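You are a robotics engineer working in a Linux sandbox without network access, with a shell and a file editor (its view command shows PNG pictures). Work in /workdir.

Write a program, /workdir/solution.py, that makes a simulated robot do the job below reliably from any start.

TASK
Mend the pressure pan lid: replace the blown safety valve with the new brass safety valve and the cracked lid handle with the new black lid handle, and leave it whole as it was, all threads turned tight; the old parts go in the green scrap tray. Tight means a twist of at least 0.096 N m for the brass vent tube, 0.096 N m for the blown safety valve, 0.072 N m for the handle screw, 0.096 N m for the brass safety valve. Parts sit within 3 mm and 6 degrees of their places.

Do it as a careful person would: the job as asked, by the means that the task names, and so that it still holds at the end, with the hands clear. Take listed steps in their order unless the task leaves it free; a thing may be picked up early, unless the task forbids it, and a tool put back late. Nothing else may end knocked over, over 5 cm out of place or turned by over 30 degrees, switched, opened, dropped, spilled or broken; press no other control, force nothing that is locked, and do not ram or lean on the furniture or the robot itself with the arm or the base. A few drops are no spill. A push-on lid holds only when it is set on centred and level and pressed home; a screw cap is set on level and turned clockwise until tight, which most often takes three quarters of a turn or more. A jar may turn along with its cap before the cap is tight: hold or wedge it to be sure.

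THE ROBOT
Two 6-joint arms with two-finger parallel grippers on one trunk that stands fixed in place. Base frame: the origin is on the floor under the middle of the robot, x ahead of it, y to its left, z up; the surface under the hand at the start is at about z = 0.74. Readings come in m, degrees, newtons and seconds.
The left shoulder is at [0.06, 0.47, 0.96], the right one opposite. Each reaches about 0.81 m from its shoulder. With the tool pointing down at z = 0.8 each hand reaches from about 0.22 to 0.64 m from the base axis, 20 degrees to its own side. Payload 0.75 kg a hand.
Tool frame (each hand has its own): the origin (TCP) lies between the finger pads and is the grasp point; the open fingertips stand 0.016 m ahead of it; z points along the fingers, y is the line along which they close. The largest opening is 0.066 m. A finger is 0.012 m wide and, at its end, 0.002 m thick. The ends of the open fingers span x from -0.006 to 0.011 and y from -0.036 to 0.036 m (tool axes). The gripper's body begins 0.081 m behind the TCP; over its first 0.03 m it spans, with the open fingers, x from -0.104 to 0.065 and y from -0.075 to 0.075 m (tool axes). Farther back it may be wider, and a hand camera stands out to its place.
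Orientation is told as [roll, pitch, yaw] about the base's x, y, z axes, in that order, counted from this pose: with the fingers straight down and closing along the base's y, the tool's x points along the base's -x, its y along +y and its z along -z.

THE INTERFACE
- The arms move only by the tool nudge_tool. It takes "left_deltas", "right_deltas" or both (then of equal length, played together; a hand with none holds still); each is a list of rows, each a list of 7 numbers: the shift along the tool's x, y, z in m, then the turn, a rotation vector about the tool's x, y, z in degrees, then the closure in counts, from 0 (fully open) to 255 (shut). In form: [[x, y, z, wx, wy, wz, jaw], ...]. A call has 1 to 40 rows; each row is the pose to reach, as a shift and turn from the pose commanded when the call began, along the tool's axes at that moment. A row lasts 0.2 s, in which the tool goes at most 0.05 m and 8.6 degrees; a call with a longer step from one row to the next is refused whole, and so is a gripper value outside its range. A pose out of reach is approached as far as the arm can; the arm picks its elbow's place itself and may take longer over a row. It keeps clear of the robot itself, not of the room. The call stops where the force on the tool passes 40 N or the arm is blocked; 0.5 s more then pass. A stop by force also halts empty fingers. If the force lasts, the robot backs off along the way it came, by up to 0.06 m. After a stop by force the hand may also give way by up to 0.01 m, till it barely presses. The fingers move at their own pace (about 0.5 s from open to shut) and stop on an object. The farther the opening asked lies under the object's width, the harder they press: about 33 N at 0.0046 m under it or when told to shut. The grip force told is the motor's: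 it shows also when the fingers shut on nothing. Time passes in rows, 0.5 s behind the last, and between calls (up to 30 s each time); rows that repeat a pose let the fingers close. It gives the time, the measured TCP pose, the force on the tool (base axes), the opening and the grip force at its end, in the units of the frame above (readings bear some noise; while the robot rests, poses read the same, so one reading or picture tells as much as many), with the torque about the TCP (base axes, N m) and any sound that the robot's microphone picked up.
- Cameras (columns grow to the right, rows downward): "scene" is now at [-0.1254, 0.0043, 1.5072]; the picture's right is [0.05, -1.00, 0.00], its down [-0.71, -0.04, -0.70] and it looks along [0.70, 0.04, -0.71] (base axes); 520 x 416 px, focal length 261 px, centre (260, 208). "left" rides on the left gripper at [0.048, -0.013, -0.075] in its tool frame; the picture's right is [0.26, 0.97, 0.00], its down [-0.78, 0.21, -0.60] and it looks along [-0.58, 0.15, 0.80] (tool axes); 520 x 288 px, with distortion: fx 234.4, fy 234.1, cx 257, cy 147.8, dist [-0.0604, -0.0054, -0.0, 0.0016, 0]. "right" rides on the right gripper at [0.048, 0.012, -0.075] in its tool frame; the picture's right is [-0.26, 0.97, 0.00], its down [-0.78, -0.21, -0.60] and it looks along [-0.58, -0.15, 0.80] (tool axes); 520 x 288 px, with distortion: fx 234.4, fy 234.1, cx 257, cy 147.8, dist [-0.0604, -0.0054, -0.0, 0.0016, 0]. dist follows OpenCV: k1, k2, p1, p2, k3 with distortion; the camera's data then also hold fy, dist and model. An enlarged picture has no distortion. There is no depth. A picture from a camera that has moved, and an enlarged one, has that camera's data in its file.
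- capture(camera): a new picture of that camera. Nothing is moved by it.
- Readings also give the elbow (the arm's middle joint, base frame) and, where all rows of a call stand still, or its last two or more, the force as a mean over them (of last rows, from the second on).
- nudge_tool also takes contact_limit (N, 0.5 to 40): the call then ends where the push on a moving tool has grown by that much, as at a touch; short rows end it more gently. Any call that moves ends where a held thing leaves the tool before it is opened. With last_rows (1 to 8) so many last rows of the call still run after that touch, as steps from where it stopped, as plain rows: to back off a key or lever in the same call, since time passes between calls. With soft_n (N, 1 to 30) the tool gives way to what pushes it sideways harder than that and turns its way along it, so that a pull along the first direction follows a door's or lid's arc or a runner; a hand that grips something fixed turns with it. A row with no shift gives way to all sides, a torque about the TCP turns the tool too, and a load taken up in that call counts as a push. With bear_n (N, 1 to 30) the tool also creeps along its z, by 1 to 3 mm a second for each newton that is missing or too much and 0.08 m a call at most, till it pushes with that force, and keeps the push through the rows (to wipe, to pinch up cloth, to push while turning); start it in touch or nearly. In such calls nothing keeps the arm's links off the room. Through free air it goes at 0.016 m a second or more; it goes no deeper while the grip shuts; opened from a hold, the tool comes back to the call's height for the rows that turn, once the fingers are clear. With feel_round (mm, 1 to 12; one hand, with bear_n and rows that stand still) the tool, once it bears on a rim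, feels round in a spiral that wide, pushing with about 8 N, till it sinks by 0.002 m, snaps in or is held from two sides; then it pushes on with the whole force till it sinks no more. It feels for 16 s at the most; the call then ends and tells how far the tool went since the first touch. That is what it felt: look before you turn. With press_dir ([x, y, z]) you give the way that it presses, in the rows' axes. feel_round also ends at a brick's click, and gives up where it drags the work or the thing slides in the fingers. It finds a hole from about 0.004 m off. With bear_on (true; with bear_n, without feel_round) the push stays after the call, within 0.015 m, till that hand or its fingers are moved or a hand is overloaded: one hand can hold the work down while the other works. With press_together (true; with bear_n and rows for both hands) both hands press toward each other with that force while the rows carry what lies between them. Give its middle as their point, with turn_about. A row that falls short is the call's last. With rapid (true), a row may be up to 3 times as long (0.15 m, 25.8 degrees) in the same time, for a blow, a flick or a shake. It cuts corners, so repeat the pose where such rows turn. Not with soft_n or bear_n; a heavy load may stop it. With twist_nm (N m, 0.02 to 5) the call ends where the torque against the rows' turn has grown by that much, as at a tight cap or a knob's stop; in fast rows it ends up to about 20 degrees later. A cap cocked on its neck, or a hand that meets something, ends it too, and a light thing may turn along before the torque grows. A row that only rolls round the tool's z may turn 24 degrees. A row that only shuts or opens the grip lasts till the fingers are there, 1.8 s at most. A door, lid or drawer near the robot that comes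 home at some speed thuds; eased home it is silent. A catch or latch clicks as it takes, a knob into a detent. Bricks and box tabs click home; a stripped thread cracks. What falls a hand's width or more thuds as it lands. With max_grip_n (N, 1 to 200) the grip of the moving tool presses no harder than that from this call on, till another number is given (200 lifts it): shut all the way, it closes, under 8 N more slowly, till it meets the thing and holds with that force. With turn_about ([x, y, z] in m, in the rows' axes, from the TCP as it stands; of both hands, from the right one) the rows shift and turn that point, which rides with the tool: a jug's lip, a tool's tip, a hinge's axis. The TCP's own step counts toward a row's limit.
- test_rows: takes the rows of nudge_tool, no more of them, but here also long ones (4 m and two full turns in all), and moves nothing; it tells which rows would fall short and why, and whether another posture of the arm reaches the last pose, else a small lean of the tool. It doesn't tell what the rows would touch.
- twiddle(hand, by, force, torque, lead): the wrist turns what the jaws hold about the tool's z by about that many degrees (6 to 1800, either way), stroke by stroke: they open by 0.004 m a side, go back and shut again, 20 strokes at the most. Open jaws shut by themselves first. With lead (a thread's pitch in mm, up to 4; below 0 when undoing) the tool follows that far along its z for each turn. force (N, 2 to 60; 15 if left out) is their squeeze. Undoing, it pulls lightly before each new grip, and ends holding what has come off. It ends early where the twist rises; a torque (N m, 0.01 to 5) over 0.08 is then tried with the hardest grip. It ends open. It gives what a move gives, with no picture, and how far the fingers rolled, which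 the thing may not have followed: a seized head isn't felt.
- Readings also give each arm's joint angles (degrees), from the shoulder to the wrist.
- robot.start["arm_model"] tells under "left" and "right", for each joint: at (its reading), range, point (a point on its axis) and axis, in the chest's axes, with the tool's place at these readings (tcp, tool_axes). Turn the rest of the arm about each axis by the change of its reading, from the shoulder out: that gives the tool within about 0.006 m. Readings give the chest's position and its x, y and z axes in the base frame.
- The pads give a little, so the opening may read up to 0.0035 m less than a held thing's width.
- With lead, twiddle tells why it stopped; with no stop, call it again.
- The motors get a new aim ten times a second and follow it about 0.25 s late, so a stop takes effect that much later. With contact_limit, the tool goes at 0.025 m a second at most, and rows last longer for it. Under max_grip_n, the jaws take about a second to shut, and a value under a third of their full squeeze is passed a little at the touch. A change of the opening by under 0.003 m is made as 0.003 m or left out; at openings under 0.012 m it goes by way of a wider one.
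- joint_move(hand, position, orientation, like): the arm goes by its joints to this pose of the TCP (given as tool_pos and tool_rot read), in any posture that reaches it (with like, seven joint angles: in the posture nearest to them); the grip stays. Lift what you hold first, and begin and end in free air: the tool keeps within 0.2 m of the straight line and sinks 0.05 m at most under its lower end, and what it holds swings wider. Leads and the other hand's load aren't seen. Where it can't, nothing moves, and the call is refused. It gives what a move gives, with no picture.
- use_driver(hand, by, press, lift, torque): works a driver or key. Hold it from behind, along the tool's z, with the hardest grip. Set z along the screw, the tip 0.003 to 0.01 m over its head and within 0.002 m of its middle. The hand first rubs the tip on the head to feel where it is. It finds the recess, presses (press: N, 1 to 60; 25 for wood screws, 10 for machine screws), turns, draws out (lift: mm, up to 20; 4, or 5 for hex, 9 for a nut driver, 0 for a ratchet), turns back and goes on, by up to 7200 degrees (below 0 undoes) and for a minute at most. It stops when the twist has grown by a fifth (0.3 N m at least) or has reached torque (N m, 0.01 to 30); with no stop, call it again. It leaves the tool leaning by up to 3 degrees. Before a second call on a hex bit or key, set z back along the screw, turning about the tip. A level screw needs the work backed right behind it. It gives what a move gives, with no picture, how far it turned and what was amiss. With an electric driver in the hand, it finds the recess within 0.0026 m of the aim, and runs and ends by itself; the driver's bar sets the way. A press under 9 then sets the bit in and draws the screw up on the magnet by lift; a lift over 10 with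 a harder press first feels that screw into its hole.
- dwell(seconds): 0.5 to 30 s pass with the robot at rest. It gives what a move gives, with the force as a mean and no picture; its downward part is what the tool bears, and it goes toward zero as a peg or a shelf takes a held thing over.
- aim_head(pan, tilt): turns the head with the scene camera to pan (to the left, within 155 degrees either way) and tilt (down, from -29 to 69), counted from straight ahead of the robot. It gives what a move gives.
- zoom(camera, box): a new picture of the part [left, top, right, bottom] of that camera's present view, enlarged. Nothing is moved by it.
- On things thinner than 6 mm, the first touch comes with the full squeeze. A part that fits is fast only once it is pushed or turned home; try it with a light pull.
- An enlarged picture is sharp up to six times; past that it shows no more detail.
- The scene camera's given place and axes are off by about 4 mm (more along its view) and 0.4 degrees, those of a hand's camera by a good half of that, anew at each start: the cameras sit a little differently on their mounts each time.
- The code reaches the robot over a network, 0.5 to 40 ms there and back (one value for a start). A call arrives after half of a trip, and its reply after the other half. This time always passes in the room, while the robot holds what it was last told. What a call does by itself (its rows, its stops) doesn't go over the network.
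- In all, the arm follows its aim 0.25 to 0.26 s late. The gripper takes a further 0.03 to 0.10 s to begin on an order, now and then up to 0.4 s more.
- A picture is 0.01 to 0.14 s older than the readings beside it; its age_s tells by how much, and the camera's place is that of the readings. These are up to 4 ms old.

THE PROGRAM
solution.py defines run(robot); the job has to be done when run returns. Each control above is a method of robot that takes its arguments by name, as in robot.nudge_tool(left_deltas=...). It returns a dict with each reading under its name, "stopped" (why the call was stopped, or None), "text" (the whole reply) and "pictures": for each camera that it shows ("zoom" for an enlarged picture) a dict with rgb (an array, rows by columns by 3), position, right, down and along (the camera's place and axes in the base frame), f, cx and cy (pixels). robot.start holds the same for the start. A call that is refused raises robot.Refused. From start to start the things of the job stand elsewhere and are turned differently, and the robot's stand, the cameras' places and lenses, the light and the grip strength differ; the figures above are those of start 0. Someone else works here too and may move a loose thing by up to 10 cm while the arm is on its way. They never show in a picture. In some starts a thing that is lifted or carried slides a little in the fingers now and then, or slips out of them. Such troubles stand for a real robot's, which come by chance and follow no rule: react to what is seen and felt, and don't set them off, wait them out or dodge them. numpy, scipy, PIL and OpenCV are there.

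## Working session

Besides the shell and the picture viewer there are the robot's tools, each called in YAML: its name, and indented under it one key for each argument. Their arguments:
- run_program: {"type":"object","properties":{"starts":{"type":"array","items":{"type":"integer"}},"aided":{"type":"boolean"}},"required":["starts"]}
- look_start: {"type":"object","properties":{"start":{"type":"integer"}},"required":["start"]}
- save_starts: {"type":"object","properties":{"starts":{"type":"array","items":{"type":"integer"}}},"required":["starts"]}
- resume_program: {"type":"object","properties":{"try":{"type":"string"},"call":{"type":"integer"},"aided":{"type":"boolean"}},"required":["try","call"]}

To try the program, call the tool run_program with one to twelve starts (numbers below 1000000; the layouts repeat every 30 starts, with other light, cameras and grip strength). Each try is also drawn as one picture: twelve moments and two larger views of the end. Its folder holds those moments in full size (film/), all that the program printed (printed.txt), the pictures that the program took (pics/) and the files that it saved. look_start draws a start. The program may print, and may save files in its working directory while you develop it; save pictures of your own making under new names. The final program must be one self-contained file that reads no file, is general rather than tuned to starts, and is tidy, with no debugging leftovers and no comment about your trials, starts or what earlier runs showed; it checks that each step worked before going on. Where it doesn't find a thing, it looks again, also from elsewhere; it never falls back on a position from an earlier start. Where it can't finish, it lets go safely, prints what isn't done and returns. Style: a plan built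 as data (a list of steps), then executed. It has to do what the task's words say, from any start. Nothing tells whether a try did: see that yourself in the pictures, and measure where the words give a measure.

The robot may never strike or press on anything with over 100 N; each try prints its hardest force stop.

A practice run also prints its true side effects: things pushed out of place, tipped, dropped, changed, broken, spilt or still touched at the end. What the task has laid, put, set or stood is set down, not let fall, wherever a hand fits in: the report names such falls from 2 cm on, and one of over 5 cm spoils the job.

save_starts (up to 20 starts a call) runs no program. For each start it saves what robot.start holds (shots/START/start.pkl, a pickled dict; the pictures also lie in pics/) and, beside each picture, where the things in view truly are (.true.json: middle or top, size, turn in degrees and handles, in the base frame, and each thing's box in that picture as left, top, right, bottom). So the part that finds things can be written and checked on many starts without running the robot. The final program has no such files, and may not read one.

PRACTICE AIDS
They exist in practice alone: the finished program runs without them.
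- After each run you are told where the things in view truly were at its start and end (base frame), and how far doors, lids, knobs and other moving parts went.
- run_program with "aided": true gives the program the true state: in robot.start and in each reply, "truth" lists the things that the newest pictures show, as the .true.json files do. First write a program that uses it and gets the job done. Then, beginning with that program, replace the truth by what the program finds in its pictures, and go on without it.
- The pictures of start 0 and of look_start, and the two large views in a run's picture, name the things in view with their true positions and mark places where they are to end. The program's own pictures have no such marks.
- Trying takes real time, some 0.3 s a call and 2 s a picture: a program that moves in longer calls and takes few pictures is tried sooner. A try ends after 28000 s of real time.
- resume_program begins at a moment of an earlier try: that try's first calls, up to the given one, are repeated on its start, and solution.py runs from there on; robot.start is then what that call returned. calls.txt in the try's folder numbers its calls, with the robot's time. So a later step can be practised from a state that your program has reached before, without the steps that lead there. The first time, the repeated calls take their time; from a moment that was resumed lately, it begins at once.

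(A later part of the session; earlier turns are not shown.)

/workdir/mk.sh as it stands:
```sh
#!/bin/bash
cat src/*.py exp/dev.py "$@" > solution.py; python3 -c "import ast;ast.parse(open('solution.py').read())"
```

```bash
cd /workdir && cat exp/dev.py exp/truth.py exp/opt.py tools/base.py tools/mock.py tools/layouts.py; ls runs/023_start1 runs/023_start1/pics | head -50
```

```text
# ======== dev only
import pickle,time as _time,traceback,base64,builtins
np.set_printoptions(precision=1,suppress=True,linewidth=200)
CALLS=[]; PICS={}; LOOKS=[]; STATES={}; TRUTH={}; BASE=[0]; JOB=[None]; T0=_time.time(); LOG=open('log.txt','w')
def N(): return BASE[0]+len(CALLS)
def P(*a): builtins.print('#%d'%N(),*a,file=LOG); LOG.flush()
def print(*a): builtins.print(*a); P('>>>',*a)
def tw(a,b,about=(0,0,0)): return twist_of(inv(a)@b,np.array(about,float))*[1e3,1e3,1e3,1,1,1]
def note(truth):
    for t in truth or []:
        if 'centre' in t and not(t['name']=='pressure pan lid' and t['centre'][2]>0.84):
            TRUTH.setdefault(t['name'],{})
    for name in {t['name'] for t in truth or [] if 'centre' in t}:
        TRUTH[name]=(N(),[t for t in truth if t['name']==name and 'centre' in t])
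TRUE_NAME={'lid':'pressure pan lid','repair tray':'repair tray','scrap tray':'green scrap tray','cracked handle':'cracked lid handle','guard':'steel hand guard','inner screw':'handle screw','outer screw':'handle screw','blown valve':'blown safety valve','new valve':'brass safety valve','new handle':'black lid handle','screwdriver':'cross screwdriver'}
def true_of(thing):
    n,ts=TRUTH.get(TRUE_NAME[thing.name]) or (0,[])
    if not ts or N()-n>4: return ''
    pts=carry(thing.place,np.vstack([p.points for p in thing.kind.model])); mid=(pts.min(0)+pts.max(0))/2
    t=min(ts,key=lambda t:np.linalg.norm(np.array(t['centre'])-mid))
    return 'TRUE %s y%d t%d'%(' '.join('%d'%round(x*1e3) for x in t['centre']),t['yaw'],t['tilt'])
_call=Link.call
def _spy(s,control,**k):
    try: r=_call(s,control,**k)
    except s.robot.Refused as e: P('REFUSED',control,e); raise
    CALLS.append(dict(control=control,args=k,reply={a:v for a,v in r.items() if a not in('pictures','text')}))
    note(r.get('truth'))
    if r.get('stopped'): P('STOPPED',r['stopped'])
    extra=[l for l in r.get('text','').split('\n') if any(w in l for w in('sound','heard','microph'))]
    if extra: P('SOUND',extra)
    for c,p in r.get('pictures',{}).items():
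        if control in('capture','zoom'):
            p['id']=N(); PICS[N()]=dict(p,rgb=cv2.imencode('.jpg',np.asarray(p['rgb']),[cv2.IMWRITE_JPEG_QUALITY,96,cv2.IMWRITE_JPEG_SAMPLING_FACTOR,cv2.IMWRITE_JPEG_SAMPLING_FACTOR_444])[1].tobytes(),cam=k['camera'])
    return r
Link.call=_spy
_vi=View.__init__
def _v(s,picture,camera=None): _vi(s,picture,camera); s.id=picture.get('id')
View.__init__=_v
def ref(x): return None if x is None else getattr(x,'side',None) or x.name
ARMF=('offsets','doubt','learnt_at','mount','jaw','aim','touching','calibrated')
def state(job):
    return pickle.dumps(dict(call=N(),now={k:v for k,v in job.link.now.items() if k not in('pictures','text','truth','arm_model')},
        arms=[{n:getattr(a,n) for n in ARMF} for a in job.arms],
        things={n:{k:(ref(v) if k in('holder','viewer') else v) for k,v in t.__dict__.items() if k!='kind'} for n,t in job.things.items()},
        job={k:v for k,v in job.__dict__.items() if isinstance(v,(np.ndarray,float,int,str,tuple)) and k not in('arms','bases')}))
def restore(job,blob,now=False):
    S=pickle.loads(blob); by=lambda n: None if n is None else job.things.get(n) or getattr(job,n)
    if now: job.link.now=S['now']
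    for a,d in zip(job.arms,S['arms']): a.__dict__.update(d); a.read()
    for n,d in S['things'].items(): job.things[n].__dict__.update({k:(by(v) if k in('holder','viewer') else v) for k,v in d.items()})
    job.__dict__.update(S['job']); return S
def begin_of(robot):
    st={k:v for k,v in robot.start.items() if k not in('pictures','text')}
    st['pictures']={c:dict(p,rgb=np.zeros_like(np.asarray(p['rgb']))[...,:1].astype(bool).astype(np.uint8)) for c,p in robot.start['pictures'].items()}
    for p in st['pictures'].values(): p['shape']=p.pop('rgb').shape[:2]
    return st
def with_pictures(st):
    return dict(st,pictures={c:dict(p,rgb=np.zeros((*p['shape'],3),np.uint8)) for c,p in st['pictures'].items()})
BEGIN={}
def dump():
    pickle.dump(dict(calls=CALLS,base=BASE[0],looks=LOOKS,states=STATES,begin=BEGIN),open('calls.pkl','wb')); pickle.dump(PICS,open('pics.pkl','wb'))
LAST=[None]
_fa=find_any
def find_any(*a):
    out=_fa(*a); LAST[0]=(out[0].score,out[0].count,out[1]); return out
_sight=Bench.sight
def _s(s,arm,views,base,point,without=None):
    LOOKS.append(dict(n=N(),f='sight',state=state(s),arm=arm.side,views=[(v.id,v.camera) for v in views],thing=base.name,point=point,without=ref(without)))
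    old=inv(arm.place)@base.place; about=carry(inv(base.place),point); t=_time.time()
    ok=_sight(s,arm,views,base,point,without); LOOKS[-1].update(after=state(s),score=LAST[0][0])
    P('  sight',arm.side[0],base.name,'%.2f n%d w%d'%LAST[0],tw(old,inv(arm.place)@base.place,about),'offs',arm.offsets,'at %d %d y%.1f'%(*(base.place[:2,3]*1e3).round(),yaw_of(base.place)),true_of(base),'%.1fs'%(_time.time()-t)); return ok
Bench.sight=_s
_refit=Bench.refit
def _r(s,arm,views,thing,slacks):
    LOOKS.append(dict(n=N(),f='refit',state=state(s),arm=arm.side,views=[(v.id,v.camera) for v in views],thing=thing.name,slacks=slacks))
    old=thing.place; ok=_refit(s,arm,views,thing,slacks); LOOKS[-1].update(after=state(s),score=LAST[0][0])
    fr=arm.place if thing.holder is arm else thing.holder.place if thing.holder else np.eye(4)
    P('  refit',arm.side[0],thing.name,'%.2f n%d w%d'%LAST[0],'moved',twist_of(inv(fr)@thing.place@inv(old)@fr,carry(inv(fr)@old,thing.kind.focus))*[1e3,1e3,1e3,1,1,1],'on',ref(thing.holder),thing.seat[:3,3]*1e3,'y%d t%d'%(yaw_of(thing.seat),angle_between(thing.place[:3,2],UP)),true_of(thing)); return ok
Bench.refit=_r
def logged(cls,name,fmt):
    f=getattr(cls,name)
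    def g(s,*a,**k):
        n=N(); out=f(s,*a,**k); P(*fmt(s,out,N()-n,*a,**k)); return out
    setattr(cls,name,g)
logged(Arm,'settle',lambda s,o,n,goal,point=TIP,**k:('    settle',n,s.miss(goal,point)*[1e3,1e3,1e3,1,1,1]))
logged(Arm,'line_up',lambda s,o,n,goal,point=TIP,**k:('    line_up',n,s.miss(goal,point)*[1e3,1e3,1e3,1,1,1]))
logged(Arm,'plumb',lambda s,o,n,level,point=TIP:('    plumb off %.1f'%((s.height(point)-level)*1e3),'F',s.force))
logged(Arm,'sink',lambda s,o,n,level,point=TIP,**k:('    sink',n,'left %.1f'%(o*1e3),'xyz',carry(s.place,point)*1e3,'F',s.force))
logged(Arm,'grip',lambda s,o,n,opening:('    grip',s.side[0],opening,'%.1f'%(o*1e3),s.link.now[s.side+'_grip_force']))
logged(Arm,'bear',lambda s,o,n,newtons=0:('    bear',newtons,'xyz',carry(s.place,TIP)*1e3,'F',s.force))
logged(Arm,'roll',lambda s,o,n,degrees,pace=23.5,**k:('    roll %.1f'%degrees,k,'q %.1f'%s.joints[5],'T %.3f'%s.torque,'op %.1f'%(s.opening*1e3)))
logged(Arm,'strokes',lambda s,o,n,starts,end:('    strokes',len(starts),'%.0f'%starts[0],end,'xyz',carry(s.place,TIP)*1e3,'F',s.force))
logged(Arm,'calibrate',lambda s,o,n:('calibrated',s.side,s.mount[:3,3]*1e3))
logged(Bench,'travel',lambda s,o,n,arm,goal,opening=None:('   travel',arm.side[0],n,'to',carry(goal,TIP)*1e3,'miss',arm.miss(goal,TIP)*[1e3,1e3,1e3,1,1,1]))
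logged(Job,'wrench',lambda s,o,n,part,post,sign,**k:('  wrench',o[0],'along %.1f'%o[1],'wound %d'%part.wound))
logged(Job,'is_free',lambda s,o,n,part,post:('  is_free',o))
def lean(T): return round(angle_between(T[:3,2],-UP))
_seize=Hands.seize
def _sz(s,arm,thing,c):
    T=thing.place@c.grip.tool; P(' TAKE',arm.side,thing.name,'cost %.1f'%c.cost,'lean',lean(T),'open',round(c.opening*1e3),'tip',carry(c.grip.tool,TIP)*1e3,'q',arm.posture(T).round()); _seize(s,arm,thing,c)
Hands.seize=_sz
_put=Hands.put
def _pt(s,arm,thing,spot,c):
    T=spot.place(c.seat)@inv(thing.seat); P(' PUT',arm.side,thing.name,ref(spot.holder),c.seat[:3,3]*1e3,round(yaw_of(c.seat)),'cost %.1f'%c.cost,'lean',lean(T),'open',round(c.opening*1e3),'q',arm.posture(T).round()); _put(s,arm,thing,spot,c)
Hands.put=_pt
class Halt(Exception): pass
STOP_AT=[None]; MAX_SETBACKS=[99]; DEADLINE=[1e9]
def traced(i,step):
    def skill(job,*a):
        if i==STOP_AT[0] or _time.time()-T0>DEADLINE[0]: raise Halt()
        STATES.setdefault(i,state(job)); P('STEP',i,step.text,'t',job.link.now['t'],'real',round(_time.time()-T0))
        try: step.skill(job,*a)
        except Trouble:
            STATES['t%d'%N()]=state(job); MAX_SETBACKS[0]-=1; dump()
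            if MAX_SETBACKS[0]<0: P(traceback.format_exc(limit=-3)); raise Halt()
            raise
    return step._replace(skill=skill)
SAVED=None; FIRST=[0]
def run(robot):
    if SAVED: 
        robot.start.update({k:v for k,v in with_pictures(SAVED['begin']).items() if k in('arm_model','chest position','chest axes','pictures')})
    BEGIN.update(SAVED['begin'] if SAVED else begin_of(robot)); note(robot.start.get('truth'))
    job=JOB[0]=Job(robot)
    if SAVED: BASE[0]=restore(job,SAVED['state'])['call']
    try:
        extra(job)
        left=execute(job,[traced(i,s) for i,s in enumerate(PLAN)][FIRST[0]:])
        for arm in job.arms: job.park(arm)
        print('left:',[s.text for s in left][:1],'real',round(_time.time()-T0))
    except Halt: print('halted; real',round(_time.time()-T0))
    except Exception: print(traceback.format_exc(limit=-3))
    finally: STATES['end']=state(job); dump()
def extra(job): pass

def _true(name): return TRUTH[name][1][0]
def _scene(job):
    for a in job.arms: job.park(a)
    if not hasattr(job,'wide'):
        job.link.call('aim_head',pan=10,tilt=52); job.wide=View(job.link.picture('scene'))
def locate(s,b):
    _scene(s); s.wide=View(s.link.picture('scene'))
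    if b is s.lid:
        w=_true('small whistle weight'); l=[t for t in TRUTH['pressure pan lid'][1] if t['centre'][2]<0.84][0]; b.seat=flat(*w['centre'][:2],TABLE,l['yaw'])
    elif b is s.tray: t=_true('repair tray'); b.seat=flat(*t['centre'][:2],TABLE,wrap(t['yaw']+90,180))
    else: t=_true('green scrap tray'); b.seat=flat(*t['centre'][:2],TABLE,wrap(t['yaw']+90,180))
    s.link.enlarged('scene',s.wide,carry(b.seat,(0.06*(b is s.lid),0,0.02)),0.36); P('located',b.name,b.seat[:3,3],yaw_of(b.seat))
    b.seat=shift(0.004,-0.003)@b.seat@spin(1); b.lost=False; b.viewer=None
def map_table(s):
    x=s.tray.place[0,3]; s.edges=np.array([[-1,0,x-0.215],[0,1,-s.tray.place[1,3]-0.22],[1,0,-x-0.2]])
    for p in product((0.33,0.56),(0.18,0.38,0.58)): s.link.enlarged('scene',s.wide,np.r_[p,TABLE],0.26)
def search(s,t):
    name=TRUE_NAME[t.name]
    if N()-TRUTH[name][0]>3: _scene(s); s.link.picture('scene')
    others=[o.focus for o in s.known(t) if TRUE_NAME[o.name]==name]
    v=max(TRUTH[name][1],key=lambda v:min([np.linalg.norm(v['centre']-o) for o in others]+[1])); P('search',t.name,v)
    c=np.array(v['centre']); arm=min(s.arms,key=lambda a:a.distance(c)-0.1*(a is s.left))
    for side in (0,70):
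        s.travel(arm,s.vantage(arm,c,0.075,side),0.06); V=arm.views(c,0.2,0.1,0.05); LOOKS.append(dict(n=N(),f='search',state=state(s),arm=arm.side,views=[(x.id,x.camera) for x in V],thing=t.name,true=v))
    pts=np.vstack([p.points for p in t.kind.model]); mid=(pts.min(0)+pts.max(0))/2
    tilts=[turn((0,0,v['yaw']+a))@turn((0,v['tilt'],0))@turn((0,0,b)) for a in (range(0,360,15) if v['tilt']>10 else [0]) for b in ((0,30) if t.kind is VALVES else (0,90,180,270) if not t.kind.thread else (0,))]
    trials=[pose(c-R@mid,R) for R in tilts]; o=s.hiders(arm,c,t)
    fits=[fit(V[1:],t.kind.model,p,doubts((0.008,0.008,0.008),8),mid,o,1.5*MM) for _,p in seek(V[2 if t.kind.thread else 0],t.kind.model,trials,0.018,mid,o,0.6*MM,keep=6)]
    f=max(fits,key=lambda f:f.score); P('found',[round(f.score,2) for f in fits],carry(f.place,mid)*1e3,angle_between(f.place[:3,2],UP))
    t.put(None,f.place); t.lost=False; t.viewer=arm; t.seen=True
Job.locate=locate; Job.map_table=map_table; Job.search=search
STOP_AT[0]=2; MAX_SETBACKS[0]=2
import glob,sys,pickle,time
for f in sorted(glob.glob('/workdir/src/[1-3]*.py'))+['/workdir/tools/draw.py','/workdir/tools/bundle.py']: exec(open(f).read())
sys.path.insert(0,'/workdir/tools')
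from rec import *
np.set_printoptions(precision=2,suppress=True,linewidth=170)
def tw(a,b,about=(0,0,0)): return twist_of(inv(a)@b,np.array(about,float))*[1e3,1e3,1e3,1,1,1]
"""Kinematic mock: runs the plan with perception stubbed out. usage: mock.py layouts..."""
import glob,pickle,time,sys
for f in sorted(glob.glob('/workdir/src/*.py')): exec(compile(open(f).read(),f,'exec'))
exec(open('/workdir/tools/layouts.py').read())
np.set_printoptions(precision=2,suppress=True,linewidth=200)
class Robot:
    class Refused(Exception): pass
    def __init__(s,n):
        s.start=pickle.load(open(f'/workdir/shots/{n}/start.pkl','rb')); s.now={k:v for k,v in s.start.items() if k!='pictures'}; s.t=0; s.calls=0; s.pics=0
    def nudge_tool(s,**k):
        side='left' if 'left_deltas' in k else 'right'; a=getattr(JOB,side); rows=np.array(k[side+'_deltas'])
        assert 1<=len(rows)<=40,len(rows)
        prev=np.eye(4); base=a.chain.forward(a.aim); q=a.aim
        for r in rows:
            T=pose(r[:3],turn(r[3:6])); d,ang=gap(prev,T); w=turn_of(prev[:3,:3].T@T[:3,:3]); prev=T
            if d>0.05 or (ang>8.6 and not(ang<=24 and np.linalg.norm(w[:2])<0.05 and d<1e-4)): raise RuntimeError(('step too long',d,ang,w))
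            c=a.chain.solve(base@T,q); q=c
            j=a.joints if 'j' not in dir() else j
            j=np.clip(j,c-LEAD_UP,c+LEAD_DOWN)
        T=a.chain.forward(j); s.t+=0.2*len(rows)+0.5; s.calls+=1
        s.now[side+'_tool_pos']=T[:3,3]; s.now[side+'_tool_rot']=Rotation.from_matrix(T[:3,:3]@DOWNWARD).as_euler('xyz',degrees=True)
        s.now[side+'_joint angles']=np.insert(j,2,0)
        lead=(c-j)[:3]; wr=a.chain.walk(j)[1][4]
        s.now[side+'_wrist_force']=np.linalg.lstsq(-np.degrees(a.chain.slopes(j,wr)[:3,:3]).T,lead/SOFTNESS[:3]/(1 if a.touching else 2),rcond=None)[0]
        jaw=rows[-1][6]; s.now[side+'_opening']=np.interp(-jaw,[-255,-210,-200,-150,-80,0],[0,11.8,14,26.9,45.1,66.1])*MM
        if jaw==255: s.now[side+'_opening']=WIDTH[side]
        s.now['stopped']='twist' if 'twist_nm' in k else None
        return dict(s.now)
WIDTH={}
def views(s,point,*spans): JOB.link.robot.pics+=len(spans); return [None]*len(spans)
Arm.views=views; Arm.calibrate=lambda s:None
def sight(s,arm,views,base,point,without=None): arm.learnt_at=arm.joints; base.viewer=arm; return True
def refit(s,arm,views,thing,slacks): thing.viewer=arm; thing.seen=True; return True
Bench.sight=sight; Bench.refit=refit
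Job.is_free=lambda s,part,post:(s.withdraw(s.left,part.kind.thread.opening),True)[1]
def locate(s,b):
    s.park(s.left); s.park(s.right)
    l=LAY[{'lid':'lid','repair tray':'tray','scrap tray':'scrap'}[b.name]].copy(); l[2,3]=0.74; b.seat=l
def map_table(s):
    x=s.tray.place[0,3]; s.edges=np.array([[-1,0,x-0.225],[0,1,-s.tray.place[1,3]-0.22],[1,0,-x-0.2]])
def search(s,t):
    v=LAY['valve'] or dict(centre=(0.45,0.57,0.749),yaw=0,tilt=0)
    R=turn((0,0,v['yaw']))@turn((v['tilt'],0,0)); t.seat=pose(np.array(v['centre'])-R@(0,0,0.0025)+(0,0,0.0005),R); t.lost=False
Job.locate=locate; Job.map_table=map_table; Job.search=search
_seize=Hands.seize
def lean(T): return round(angle_between(T[:3,2],-UP))
def seize(s,arm,thing,c):
    WIDTH[arm.side]=c.grip.width-0.0013; T=thing.place@c.grip.tool
    if V: print('   take',arm.side,thing.name,'cost %.1f'%c.cost,'lean',lean(T),'open',round(c.opening*1e3),'tip',carry(c.grip.tool,TIP)*1e3,'q',arm.posture(T).round())
    _seize(s,arm,thing,c)
Hands.seize=seize
_put=Hands.put
def put(s,arm,thing,spot,c):
    T=spot.place(c.seat)@inv(thing.seat)
    if V: print('   put',arm.side,thing.name,spot.holder and spot.holder.name,c.seat[:3,3]*1e3,round(yaw_of(c.seat)),'cost %.1f'%c.cost,'lean',lean(T),'open',round(c.opening*1e3),'q',arm.posture(T).round())
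    else: print(' ',thing.name.split()[0]+thing.name.split()[-1][0],'%.0f/%d'%(c.cost,lean(T)),end='')
    _put(s,arm,thing,spot,c)
Hands.put=put
_eng=Job.engage
def eng(s,part,post,sign): WIDTH['left']=0.017 if part.kind is VALVES else 0.0077; return _eng(s,part,post,sign)
Job.engage=eng
V='-v' in sys.argv
for n in [int(a) for a in sys.argv[1:] if a[0]!='-']:
    LAY=layout(n); r=Robot(n); JOB=Job(r); t0=time.time(); print(n,end=' ')
    for st in PLAN:
        t=time.time(); L=JOB.lid.seat
        left=execute(JOB,[st])
        if st.skill is Job.pull_in: print('drag',((JOB.lid.seat-L)[:2,3]*1e3).round(),round(yaw_of(JOB.lid.seat)-yaw_of(L)),end=' ')
        if V: print(st.text,'sim',round(r.t),'calls',r.calls,'pics',r.pics,'cpu %.1f'%(time.time()-t))
        if left: print('FAILED',st.text); break
    print(' sim',round(r.t),'cpu',round(time.time()-t0))
import json,glob
def layout(n):
    n%=30; T={}
    for f in glob.glob(f'/workdir/shots/{n}/pics/*.true.json'):
        for t in json.load(open(f))['things']: T[t['name']]=t
    for f in glob.glob(f'/workdir/runs/004_start{n}/printed.txt'):
        for line in open(f):
            if line.startswith("[{'name': 'brass"): T['brass safety valve']=eval(line)[0]
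    h=T['black lid handle']; yaw=wrap(h['yaw'],180)
    R=flat(*h['centre'][:2],0.744,yaw)@shift(0,-0.065,0)
    w=T['small whistle weight']; l=T['pressure pan lid']; s=T['green scrap tray']
    return dict(tray=R,lid=flat(*w['centre'][:2],0.74,l['yaw']),scrap=flat(*s['centre'][:2],0.744,wrap(s['yaw']+90,180)),valve=T.get('brass safety valve'),T=T)
runs/023_start1:
calls.pkl
calls.txt
film
film.png
log.txt
pics
pics.pkl
printed.txt
solution.py

runs/023_start1/pics:
000_left.json
000_left.png
000_right.json
000_right.png
000_scene.json
000_scene.png
002_zoom.json
002_zoom.png
004_zoom.json
004_zoom.png
005_zoom.json
005_zoom.png
007_zoom.json
007_zoom.png
010_zoom.json
010_zoom.png
011_zoom.json
011_zoom.png
019_scene.json
019_scene.png
020_scene.json
020_scene.png
021_zoom.json
021_zoom.png
022_scene.json
022_scene.png
023_zoom.json
023_zoom.png
024_scene.json
024_scene.png
025_zoom.json
025_zoom.png
026_zoom.json
026_zoom.png
027_zoom.json
027_zoom.png
028_zoom.json
028_zoom.png
```

```bash
cd /workdir && cat runs/023_start1/log.txt; echo; cat runs/023_start9/log.txt
```

```text
#0 STEP 0 find the things t 0.0 real 0
#1     grip l 0.014 13.9 0.0
#3     grip l 0.05 49.9 0.1
#5 calibrated left [ 50.1 -11.7 -78. ]
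#6     grip r 0.014 14.2 0.1
#8     grip r 0.05 50.2 0.1
#10 calibrated right [ 46.7  13.3 -74.5]
#12    travel l 2 to [ 280.1  549.8 1064. ] miss [ 0.8 -0.1  0.1  0.9  0.6  0.1]
#14    travel r 2 to [ 280.1 -550.  1064. ] miss [ 1.3  0.5 -0.5 -0.6  0.4 -0. ]
#18 located lid [0.5 0.1 0.7] -119.0
#20 located repair tray [0.5 0.4 0.7] 7.0
#22 located scrap tray [ 0.5 -0.2  0.7] 3.0000000000000004
#29    travel l 1 to [433.5 369.  849. ] miss [ 3.2 -4.6  4.2 -0.5 -0.9 -0.4]
#31   sight l repair tray 0.85 n768 w0 [-8.7 -5.7 -3.4 -4.8  2.1  2.8] offs [ 1.  -0.3 -0.4 -6.4  0.6  0.5] at 482 389 y6.8 TRUE 479 379 760 y-83 t0 0.7s
#31 search new valve {'name': 'brass safety valve', 'centre': [0.53, 0.556, 0.749], 'size': [0.021, 0.018, 0.019], 'yaw': 106.0, 'tilt': 0, 'foot_top_z': [0.74, 0.759]}
#32    travel l 1 to [530. 556. 824.] miss [ 1.6 -2.   4.6  0.5 -0.4 -0.2]
#36    travel l 1 to [530. 556. 824.] miss [-1.2 -0.9  2.2  0.4  0.   0.1]
#39 found [0.85, 0.47, 0.85, 0.36, 0.74, 0.85] [528.7 570.3 749.6] 3.0890266966898148
#39 STEP 1 pull the lid within reach t 30.8 real 33
#43    travel l 4 to [437.2  32.4 839.8] miss [-1.3 -0.7 -0.5 -0.4  0.4  0.2]
#45   sight l lid 0.72 n1353 w0 [-13.2  -1.7   5.9   0.6  -0.3  -1.1] offs [ 1.5  0.4 -0.7 -6.4  0.8  0.3] at 495 98 y-119.7 TRUE 484 82 760 y-119 t0 0.8s
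#45  TAKE left lid cost 6.2 lean 22 open 44 tip [96.1  0.  29.6] q [40. 59. 48. 30. 68. 94.]
#49    travel l 4 to [447.8  14.2 811. ] miss [-0.3  0.5 -1.4  0.3  0.  -0.2]
#51   sight l lid 0.86 n1027 w0 [-0.5 -2.9  0.7 -0.1 -0.1 -0.4] offs [ 1.5  0.9 -1.7 -6.6  1.   0.9] at 495 98 y-119.8 TRUE 484 82 760 y-119 t0 0.6s
#54     settle 2 [ 0.3 -0.2  0.9  0.3 -0.2  0.1]
#56   sight l lid 0.84 n995 w0 [ 0.1 -0.2  0.2  0.1 -0.  -0. ] offs [ 1.5  1.1 -1.9 -6.6  1.2  1. ] at 495 98 y-119.7 TRUE 484 82 760 y-119 t0 0.5s
#56     line_up 0 [  0.1  -0.2 -15.1   0.2  -0.3   0.1]
#57     plumb off 1.8 F [-9.   7.3  1.7]
#62     line_up 5 [ 0.1  0.5 -3.2  0.3 -0.4  0. ]
#64     sink 2 left 0.1 xyz [446.8  14.7 770. ] F [-1.4  1.   1.9]
#65     grip l 0.0 29.5 32.8
#67     bear 0 xyz [395.3  79.3 769.8] F [ 3.9 -2.6 -0.5]
#68     grip l 0.044 44.6 0.1
#69     plumb off -0.2 F [ 6.8 -5.6 -4.5]
#71   sight l lid 0.84 n995 w0 [ 0.  -0.4  0.5  0.1 -0.  -0.4] offs [ 1.5  1.1 -1.9 -6.6  1.3  1.1] at 454 156 y-128.2 TRUE 441 142 760 y-128 t0 0.9s
#71 >>> halted; real 94

#0 STEP 0 find the things t 0.0 real 0
#1     grip l 0.014 14.7 0.0
#3     grip l 0.05 49.7 0.0
#5 calibrated left [ 50.2 -12.7 -77.9]
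#6     grip r 0.014 14.0 0.1
#8     grip r 0.05 50.1 0.0
#10 calibrated right [ 52.1  13.5 -76.9]
#11    travel l 1 to [ 279.9  550.  1064. ] miss [-0.5  1.5 -0.7  0.5  0.8 -0.1]
#13    travel r 2 to [ 279.9 -549.8 1064. ] miss [ 1.5  0.1 -0.4 -0.7  0.5  0.1]
#17 located lid [0.5 0.2 0.7] -70.0
#19 located repair tray [0.5 0.4 0.7] -1.0
#21 located scrap tray [ 0.5 -0.2  0.7] 0.0
#28    travel l 1 to [453. 445. 849.] miss [ 6.8 -0.8  3.4  0.  -0.9  0.2]
#30   sight l repair tray 0.79 n740 w0 [-3.6  1.1 -2.6 -0.8  0.   0.4] offs [ 0.3 -0.2 -0.3 -1.   0.5  0.1] at 500 448 y-0.3 TRUE 499 448 760 y-91 t0 0.5s
#30 search new valve {'name': 'brass safety valve', 'centre': [0.447, 0.574, 0.749], 'size': [0.021, 0.018, 0.019], 'yaw': 134.0, 'tilt': 90, 'foot_top_z': [0.74, 0.758]}
#31    travel l 1 to [447. 574. 824.] miss [ 2.2  1.   2.1  0.2 -0.7 -0.3]
#35    travel l 1 to [447. 574. 824.] miss [-2.8 -0.3 -0.1 -0.1  0.6 -0.1]
#38 found [0.7, 0.67, 0.57, 0.43, 0.59, 0.56] [447.3 575.7 751.9] 92.12847858045947
#38 STEP 1 pull the lid within reach t 27.0 real 31
#39    travel l 1 to [491.8 117.5 843.7] miss [-0.8 -4.   5.3 -1.2  0.1 -0. ]
#41   sight l lid 0.68 n1096 w0 [-3.2 -3.   2.2 -0.3 -0.3 -0.7] offs [ 0.2  0.2 -0.5 -1.2  0.5 -0.8] at 471 192 y-70.5 TRUE 471 181 760 y-70 t0 0.9s
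#41  TAKE left lid cost 1.1 lean 15 open 44 tip [100.5   0.   31.1] q [ 37.  48.  69.  12.  51. -39.]
#43    travel l 2 to [504.1  97.5 810.9] miss [-1.4 -0.5 -1.1 -0.2 -0.2 -0.2]
#45   sight l lid 0.81 n1051 w0 [ 0.3 -0.6  0.9 -0.1 -0.1 -0. ] offs [ 0.2  0.3 -0.6 -1.4  0.4 -0.8] at 471 192 y-70.6 TRUE 471 181 760 y-70 t0 0.6s
#49     settle 3 [-0.   0.7 -0.6 -0.1 -0.1  0.1]
#51   sight l lid 0.80 n819 w0 [ 0.3 -0.1 -0.1 -0.1  0.  -0.1] offs [ 0.2  0.2 -0.5 -1.4  0.3 -0.8] at 471 192 y-70.7 TRUE 471 181 760 y-70 t0 0.5s
#51     line_up 0 [ -0.1   0.4 -15.4  -0.1  -0.    0.1]
#52     plumb off -0.8 F [-5.2  2.6  1.9]
#54     line_up 2 [-0.5  0.5 -1.4 -0.3  0.1  0.1]
#56     sink 2 left 0.6 xyz [506.4  96.  772. ] F [-4.6  3.2  1. ]
#57     grip l 0.0 29.6 33.0
#59     bear 0 xyz [406.7 100.6 772. ] F [ 5.7 -4.  -1.9]
#60     grip l 0.044 44.7 0.0
#61     plumb off -0.3 F [ 3.2 -2.7 -4.5]
#63   sight l lid 0.82 n850 w0 [ 0.1  2.   0.3  0.  -0.1 -0.1] offs [ 0.2  0.2 -0.4 -1.5  0.3 -0.8] at 415 203 y-94.8 TRUE 411 193 760 y-94 t0 0.7s
#63 >>> halted; real 88
```

```bash
cd /workdir && echo 'STOP_AT[0]=None; MAX_SETBACKS[0]=2; DEADLINE[0]=4000' > exp/opt.py && ./mk.sh exp/truth.py exp/opt.py
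```

```text
(no output)
```

run_program:
  starts: [0,1,2,5,7,11]
  aided: true

```text
start 0: the program ran to its end; ended at 856 s after 512 calls; force stops 0; side effects: none; picture: runs/024_start0/film.png
truly, at the start (base frame, m): pressure pan lid middle [0.438, 0.129, 0.76], turned -87.0 degrees; black lid handle middle [0.442, 0.469, 0.773], turned -2.0 degrees; steel hand guard middle [0.442, 0.041, 0.801], turned -87.0 degrees; small whistle weight middle [0.437, 0.14, 0.802], turned -87.0 degrees; handle screw middle [0.441, 0.055, 0.785], turned -87.0 degrees; cracked lid handle middle [0.444, -0.003, 0.769], turned -87.0 degrees; scrap tray top [0.463, -0.25, 0.744], turned -79.0 degrees; green scrap tray middle [0.463, -0.25, 0.755], turned -79.0 degrees; cross screwdriver middle [0.437, 0.343, 0.759], turned -2.0 degrees; repair tray middle [0.44, 0.405, 0.76], turned -92.0 degrees
truly, at the end (base frame, m): pressure pan lid middle [0.4, 0.177, 0.76], turned -100.0 degrees; black lid handle middle [0.44, 0.47, 0.773], turned -2.0 degrees; steel hand guard middle [0.484, 0.407, 0.755], turned -93.0 degrees; small whistle weight middle [0.402, 0.189, 0.802], turned -100.0 degrees; brass safety valve middle [0.502, 0.551, 0.749], turned -84.0 degrees; blown safety valve middle [0.394, 0.143, 0.779], turned -100.0 degrees; cracked lid handle middle [0.375, 0.048, 0.769], turned -103.0 degrees; scrap tray top [0.463, -0.25, 0.744], turned -79.0 degrees; green scrap tray middle [0.463, -0.25, 0.755], turned -79.0 degrees; cross screwdriver middle [0.435, 0.343, 0.759], turned -2.0 degrees; pan lid leaflet middle [0.758, 0.094, 0.873], turned -84.0 degrees; repair tray middle [0.437, 0.405, 0.76], turned -92.0 degrees
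Setback in 'lay the cracked handle in the scrap tray': the fingers missed the cracked handle
Setback in 'lay the cracked handle in the scrap tray': the fingers missed the cracked handle
halted; real 1624

start 1: the program ran to its end; ended at 849 s after 535 calls; force stops 2, the hardest at 40 N; side effects: handle screw is still touched; picture: runs/024_start1/film.png
truly, at the start (base frame, m): pressure pan lid middle [0.484, 0.082, 0.76], turned -119.0 degrees; black lid handle middle [0.471, 0.443, 0.773], turned 7.0 degrees; steel hand guard middle [0.441, 0.005, 0.801], turned -119.0 degrees; small whistle weight middle [0.489, 0.092, 0.802], turned -119.0 degrees; cracked lid handle middle [0.419, -0.034, 0.769], turned -119.0 degrees; scrap tray top [0.469, -0.243, 0.744], turned -87.0 degrees; green scrap tray middle [0.469, -0.243, 0.755], turned -87.0 degrees; cross screwdriver middle [0.486, 0.317, 0.759], turned 7.0 degrees
truly, at the end (base frame, m): pressure pan lid middle [0.529, 0.272, 0.767], turned -168.0 degrees; black lid handle middle [0.477, 0.54, 0.773], turned 17.0 degrees; steel hand guard middle [0.343, 0.33, 0.763], turned 1.0 degrees; brass vent tube middle [0.541, 0.273, 0.793], turned -168.0 degrees; small whistle weight middle [0.541, 0.272, 0.809], turned -168.0 degrees; handle screw middle [0.429, 0.458, 0.755], turned -48.0 degrees; handle screw middle [0.449, 0.376, 0.804], turned -156.0 degrees; cracked lid handle middle [0.377, 0.294, 0.756], turned -134.0 degrees; scrap tray top [0.469, -0.243, 0.744], turned -87.0 degrees; cross screwdriver middle [0.513, 0.419, 0.759], turned 15.0 degrees; repair tray middle [0.495, 0.479, 0.76], turned -73.0 degrees
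Setback in 'undo the outer screw': the outer screw is not free yet
Setback in 'undo the inner screw': the left arm stopped: stopped in row 3 (left hand): the force on the tool passed its limit at 40 N (the readings are from after the stop); the commanded pose is now the measured one
halted; real 2245

start 2: the program ran to its end; ended at 657 s after 394 calls; force stops 1, the hardest at 40 N; side effects: cracked handle is still touched; picture: runs/024_start2/film.png
truly, at the start (base frame, m): pressure pan lid middle [0.449, 0.103, 0.76], turned -117.0 degrees; black lid handle middle [0.456, 0.473, 0.773], turned -3.0 degrees; steel hand guard middle [0.408, 0.025, 0.801], turned -117.0 degrees; small whistle weight middle [0.454, 0.114, 0.802], turned -117.0 degrees; brass safety valve middle [0.266, 0.32, 0.749], turned 134.0 degrees; handle screw middle [0.415, 0.037, 0.785], turned -117.0 degrees; handle screw middle [0.404, 0.016, 0.785], turned -117.0 degrees; blown safety valve middle [0.433, 0.073, 0.779], turned -117.0 degrees; cracked lid handle middle [0.388, -0.014, 0.769], turned -117.0 degrees; scrap tray top [0.442, -0.237, 0.744], turned -82.0 degrees; cross screwdriver middle [0.45, 0.346, 0.759], turned -3.0 degrees; repair tray middle [0.453, 0.408, 0.76], turned -93.0 degrees; green scrap tray middle [0.442, -0.237, 0.755], turned -82.0 degrees
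truly, at the end (base frame, m): pressure pan lid middle [0.39, 0.144, 0.76], turned -94.0 degrees; black lid handle middle [0.456, 0.473, 0.773], turned -3.0 degrees; steel hand guard middle [0.385, 0.056, 0.801], turned -95.0 degrees; small whistle weight middle [0.391, 0.155, 0.802], turned -94.0 degrees; brass safety valve middle [0.266, 0.32, 0.749], turned 134.0 degrees; handle screw middle [0.378, 0.068, 0.793], turned -171.0 degrees; handle screw middle [0.384, 0.045, 0.79], turned -70.0 degrees; cracked lid handle middle [0.38, 0.013, 0.769], turned -96.0 degrees; scrap tray top [0.442, -0.237, 0.744], turned -82.0 degrees; cross screwdriver middle [0.45, 0.346, 0.759], turned -3.0 degrees; green scrap tray middle [0.442, -0.237, 0.755], turned -82.0 degrees; repair tray middle [0.453, 0.408, 0.76], turned -93.0 degrees; pan lid leaflet middle [0.773, 0.088, 0.873], turned -93.0 degrees
Setback in 'undo the inner screw': the left arm stopped: stopped in row 3 (left hand): the force on the tool passed its limit at 40 N (the readings are from after the stop); the commanded pose is now the measured one
Setback in 'undo the inner screw': the inner screw is not free yet
halted; real 1769

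start 5: the program ran to its end; ended at 827 s after 514 calls; force stops 1, the hardest at 40 N; side effects: none; picture: runs/024_start5/film.png
truly, at the start (base frame, m): pressure pan lid middle [0.421, 0.212, 0.76], turned -87.0 degrees; black lid handle middle [0.46, 0.572, 0.773], turned -2.0 degrees; steel hand guard middle [0.425, 0.124, 0.801], turned -87.0 degrees; brass vent tube middle [0.42, 0.224, 0.787], turned -87.0 degrees; small whistle weight middle [0.42, 0.224, 0.802], turned -87.0 degrees; brass safety valve middle [0.311, 0.43, 0.753], turned -100.0 degrees; handle screw middle [0.424, 0.138, 0.785], turned -87.0 degrees; handle screw middle [0.425, 0.114, 0.785], turned -87.0 degrees; blown safety valve middle [0.422, 0.178, 0.779], turned -87.0 degrees; cracked lid handle middle [0.427, 0.08, 0.769], turned -87.0 degrees; scrap tray top [0.437, -0.151, 0.744], turned -87.0 degrees; green scrap tray middle [0.437, -0.151, 0.755], turned -87.0 degrees; cross screwdriver middle [0.456, 0.445, 0.759], turned -2.0 degrees; repair tray middle [0.458, 0.507, 0.76], turned -92.0 degrees
truly, at the end (base frame, m): pressure pan lid middle [0.425, 0.212, 0.76], turned -85.0 degrees; black lid handle middle [0.451, 0.572, 0.773], turned -2.0 degrees; steel hand guard middle [0.497, 0.511, 0.755], turned -92.0 degrees; small whistle weight middle [0.424, 0.224, 0.802], turned -85.0 degrees; brass safety valve middle [0.302, 0.429, 0.753], turned -99.0 degrees; cracked lid handle middle [0.439, 0.081, 0.769], turned -81.0 degrees; scrap tray top [0.437, -0.151, 0.744], turned -87.0 degrees; green scrap tray middle [0.437, -0.151, 0.755], turned -87.0 degrees; pan lid leaflet middle [0.782, 0.138, 0.873], turned -95.0 degrees; repair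 tray middle [0.449, 0.507, 0.76], turned -92.0 degrees; cross screwdriver middle [0.447, 0.445, 0.759], turned -2.0 degrees
Setback in 'undo the outer screw': the outer screw is not free yet
Setback in 'undo the inner screw': the left arm stopped: stopped in row 3 (left hand): the force on the tool passed its limit at 40 N (the readings are from after the stop); the commanded pose is now the measured one
halted; real 1980

start 7: the program ran to its end; ended at 528 s after 326 calls; force stops 2, the hardest at 55 N; side effects: new handle on the floor; new valve on the floor; lid screwdriver on the floor; cracked handle is still touched; handle guard is still touched; handle screw is still touched; picture: runs/024_start7/film.png
truly, at the start (base frame, m): pressure pan lid middle [0.421, 0.051, 0.76], turned -119.0 degrees; black lid handle middle [0.399, 0.408, 0.773], turned 0.0 degrees; steel hand guard middle [0.378, -0.026, 0.801], turned -119.0 degrees; small whistle weight middle [0.426, 0.061, 0.802], turned -119.0 degrees; brass safety valve middle [0.404, 0.475, 0.749], turned -7.0 degrees; handle screw middle [0.385, -0.014, 0.785], turned -119.0 degrees; handle screw middle [0.373, -0.035, 0.785], turned -119.0 degrees; cracked lid handle middle [0.357, -0.065, 0.769], turned -119.0 degrees; scrap tray top [0.425, -0.293, 0.744], turned -90.0 degrees; green scrap tray middle [0.425, -0.293, 0.755], turned -90.0 degrees; cross screwdriver middle [0.399, 0.281, 0.759], turned 0.0 degrees; repair tray middle [0.399, 0.343, 0.76], turned -90.0 degrees
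truly, at the end (base frame, m): pressure pan lid middle [0.39, 0.359, 0.785], turned -154.0 degrees; black lid handle middle [0.379, 0.718, 0.015], turned -67.0 degrees; steel hand guard middle [0.322, 0.324, 0.846], turned -156.0 degrees; small whistle weight middle [0.409, 0.367, 0.823], turned -154.0 degrees; handle screw middle [0.33, 0.329, 0.827], turned -63.0 degrees; handle screw middle [0.309, 0.319, 0.835], turned 173.0 degrees; blown safety valve middle [0.363, 0.346, 0.81], turned -154.0 degrees; cracked lid handle middle [0.275, 0.305, 0.828], turned -155.0 degrees; scrap tray top [0.425, -0.293, 0.744], turned -90.0 degrees; green scrap tray middle [0.425, -0.293, 0.755], turned -90.0 degrees
Setback in 'undo the inner screw': the inner screw is not where it was
Setback in 'stand the inner screw in the rack': the left arm stopped: stopped in row 4 (left hand): the force on the tool passed its limit at 44 N (the readings are from after the stop); the commanded pose is now the measured one
halted; real 1428

start 11: the program ran to its end; ended at 644 s after 402 calls; force stops 1, the hardest at 40 N; side effects: spares tray tipped; spares tray on the floor; new handle on the floor; new valve on the floor; handle guard is still touched; handle screw is still touched; picture: runs/024_start11/film.png
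truly, at the start (base frame, m): pressure pan lid middle [0.473, 0.154, 0.76], turned -97.0 degrees; black lid handle middle [0.539, 0.519, 0.773], turned 1.0 degrees; steel hand guard middle [0.463, 0.066, 0.801], turned -97.0 degrees; small whistle weight middle [0.475, 0.166, 0.802], turned -97.0 degrees; cracked lid handle middle [0.458, 0.023, 0.769], turned -97.0 degrees; scrap tray top [0.545, -0.19, 0.744], turned -90.0 degrees; green scrap tray middle [0.545, -0.19, 0.755], turned -90.0 degrees
truly, at the end (base frame, m): pressure pan lid middle [0.524, 0.496, 0.769], turned -145.0 degrees; steel hand guard middle [0.454, 0.445, 0.817], turned -142.0 degrees; handle screw middle [0.465, 0.454, 0.802], turned 178.0 degrees; handle screw middle [0.445, 0.44, 0.805], turned -163.0 degrees; cracked lid handle middle [0.418, 0.419, 0.785], turned -142.0 degrees; scrap tray top [0.545, -0.19, 0.744], turned -90.0 degrees
Setback in 'undo the inner screw': the left arm stopped: stopped in row 21 (left hand): the force on the tool passed its limit at 40 N (the readings are from after the stop); the commanded pose is now the measured one
Setback in 'undo the inner screw': the inner screw is not where it was
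halted; real 1571
```

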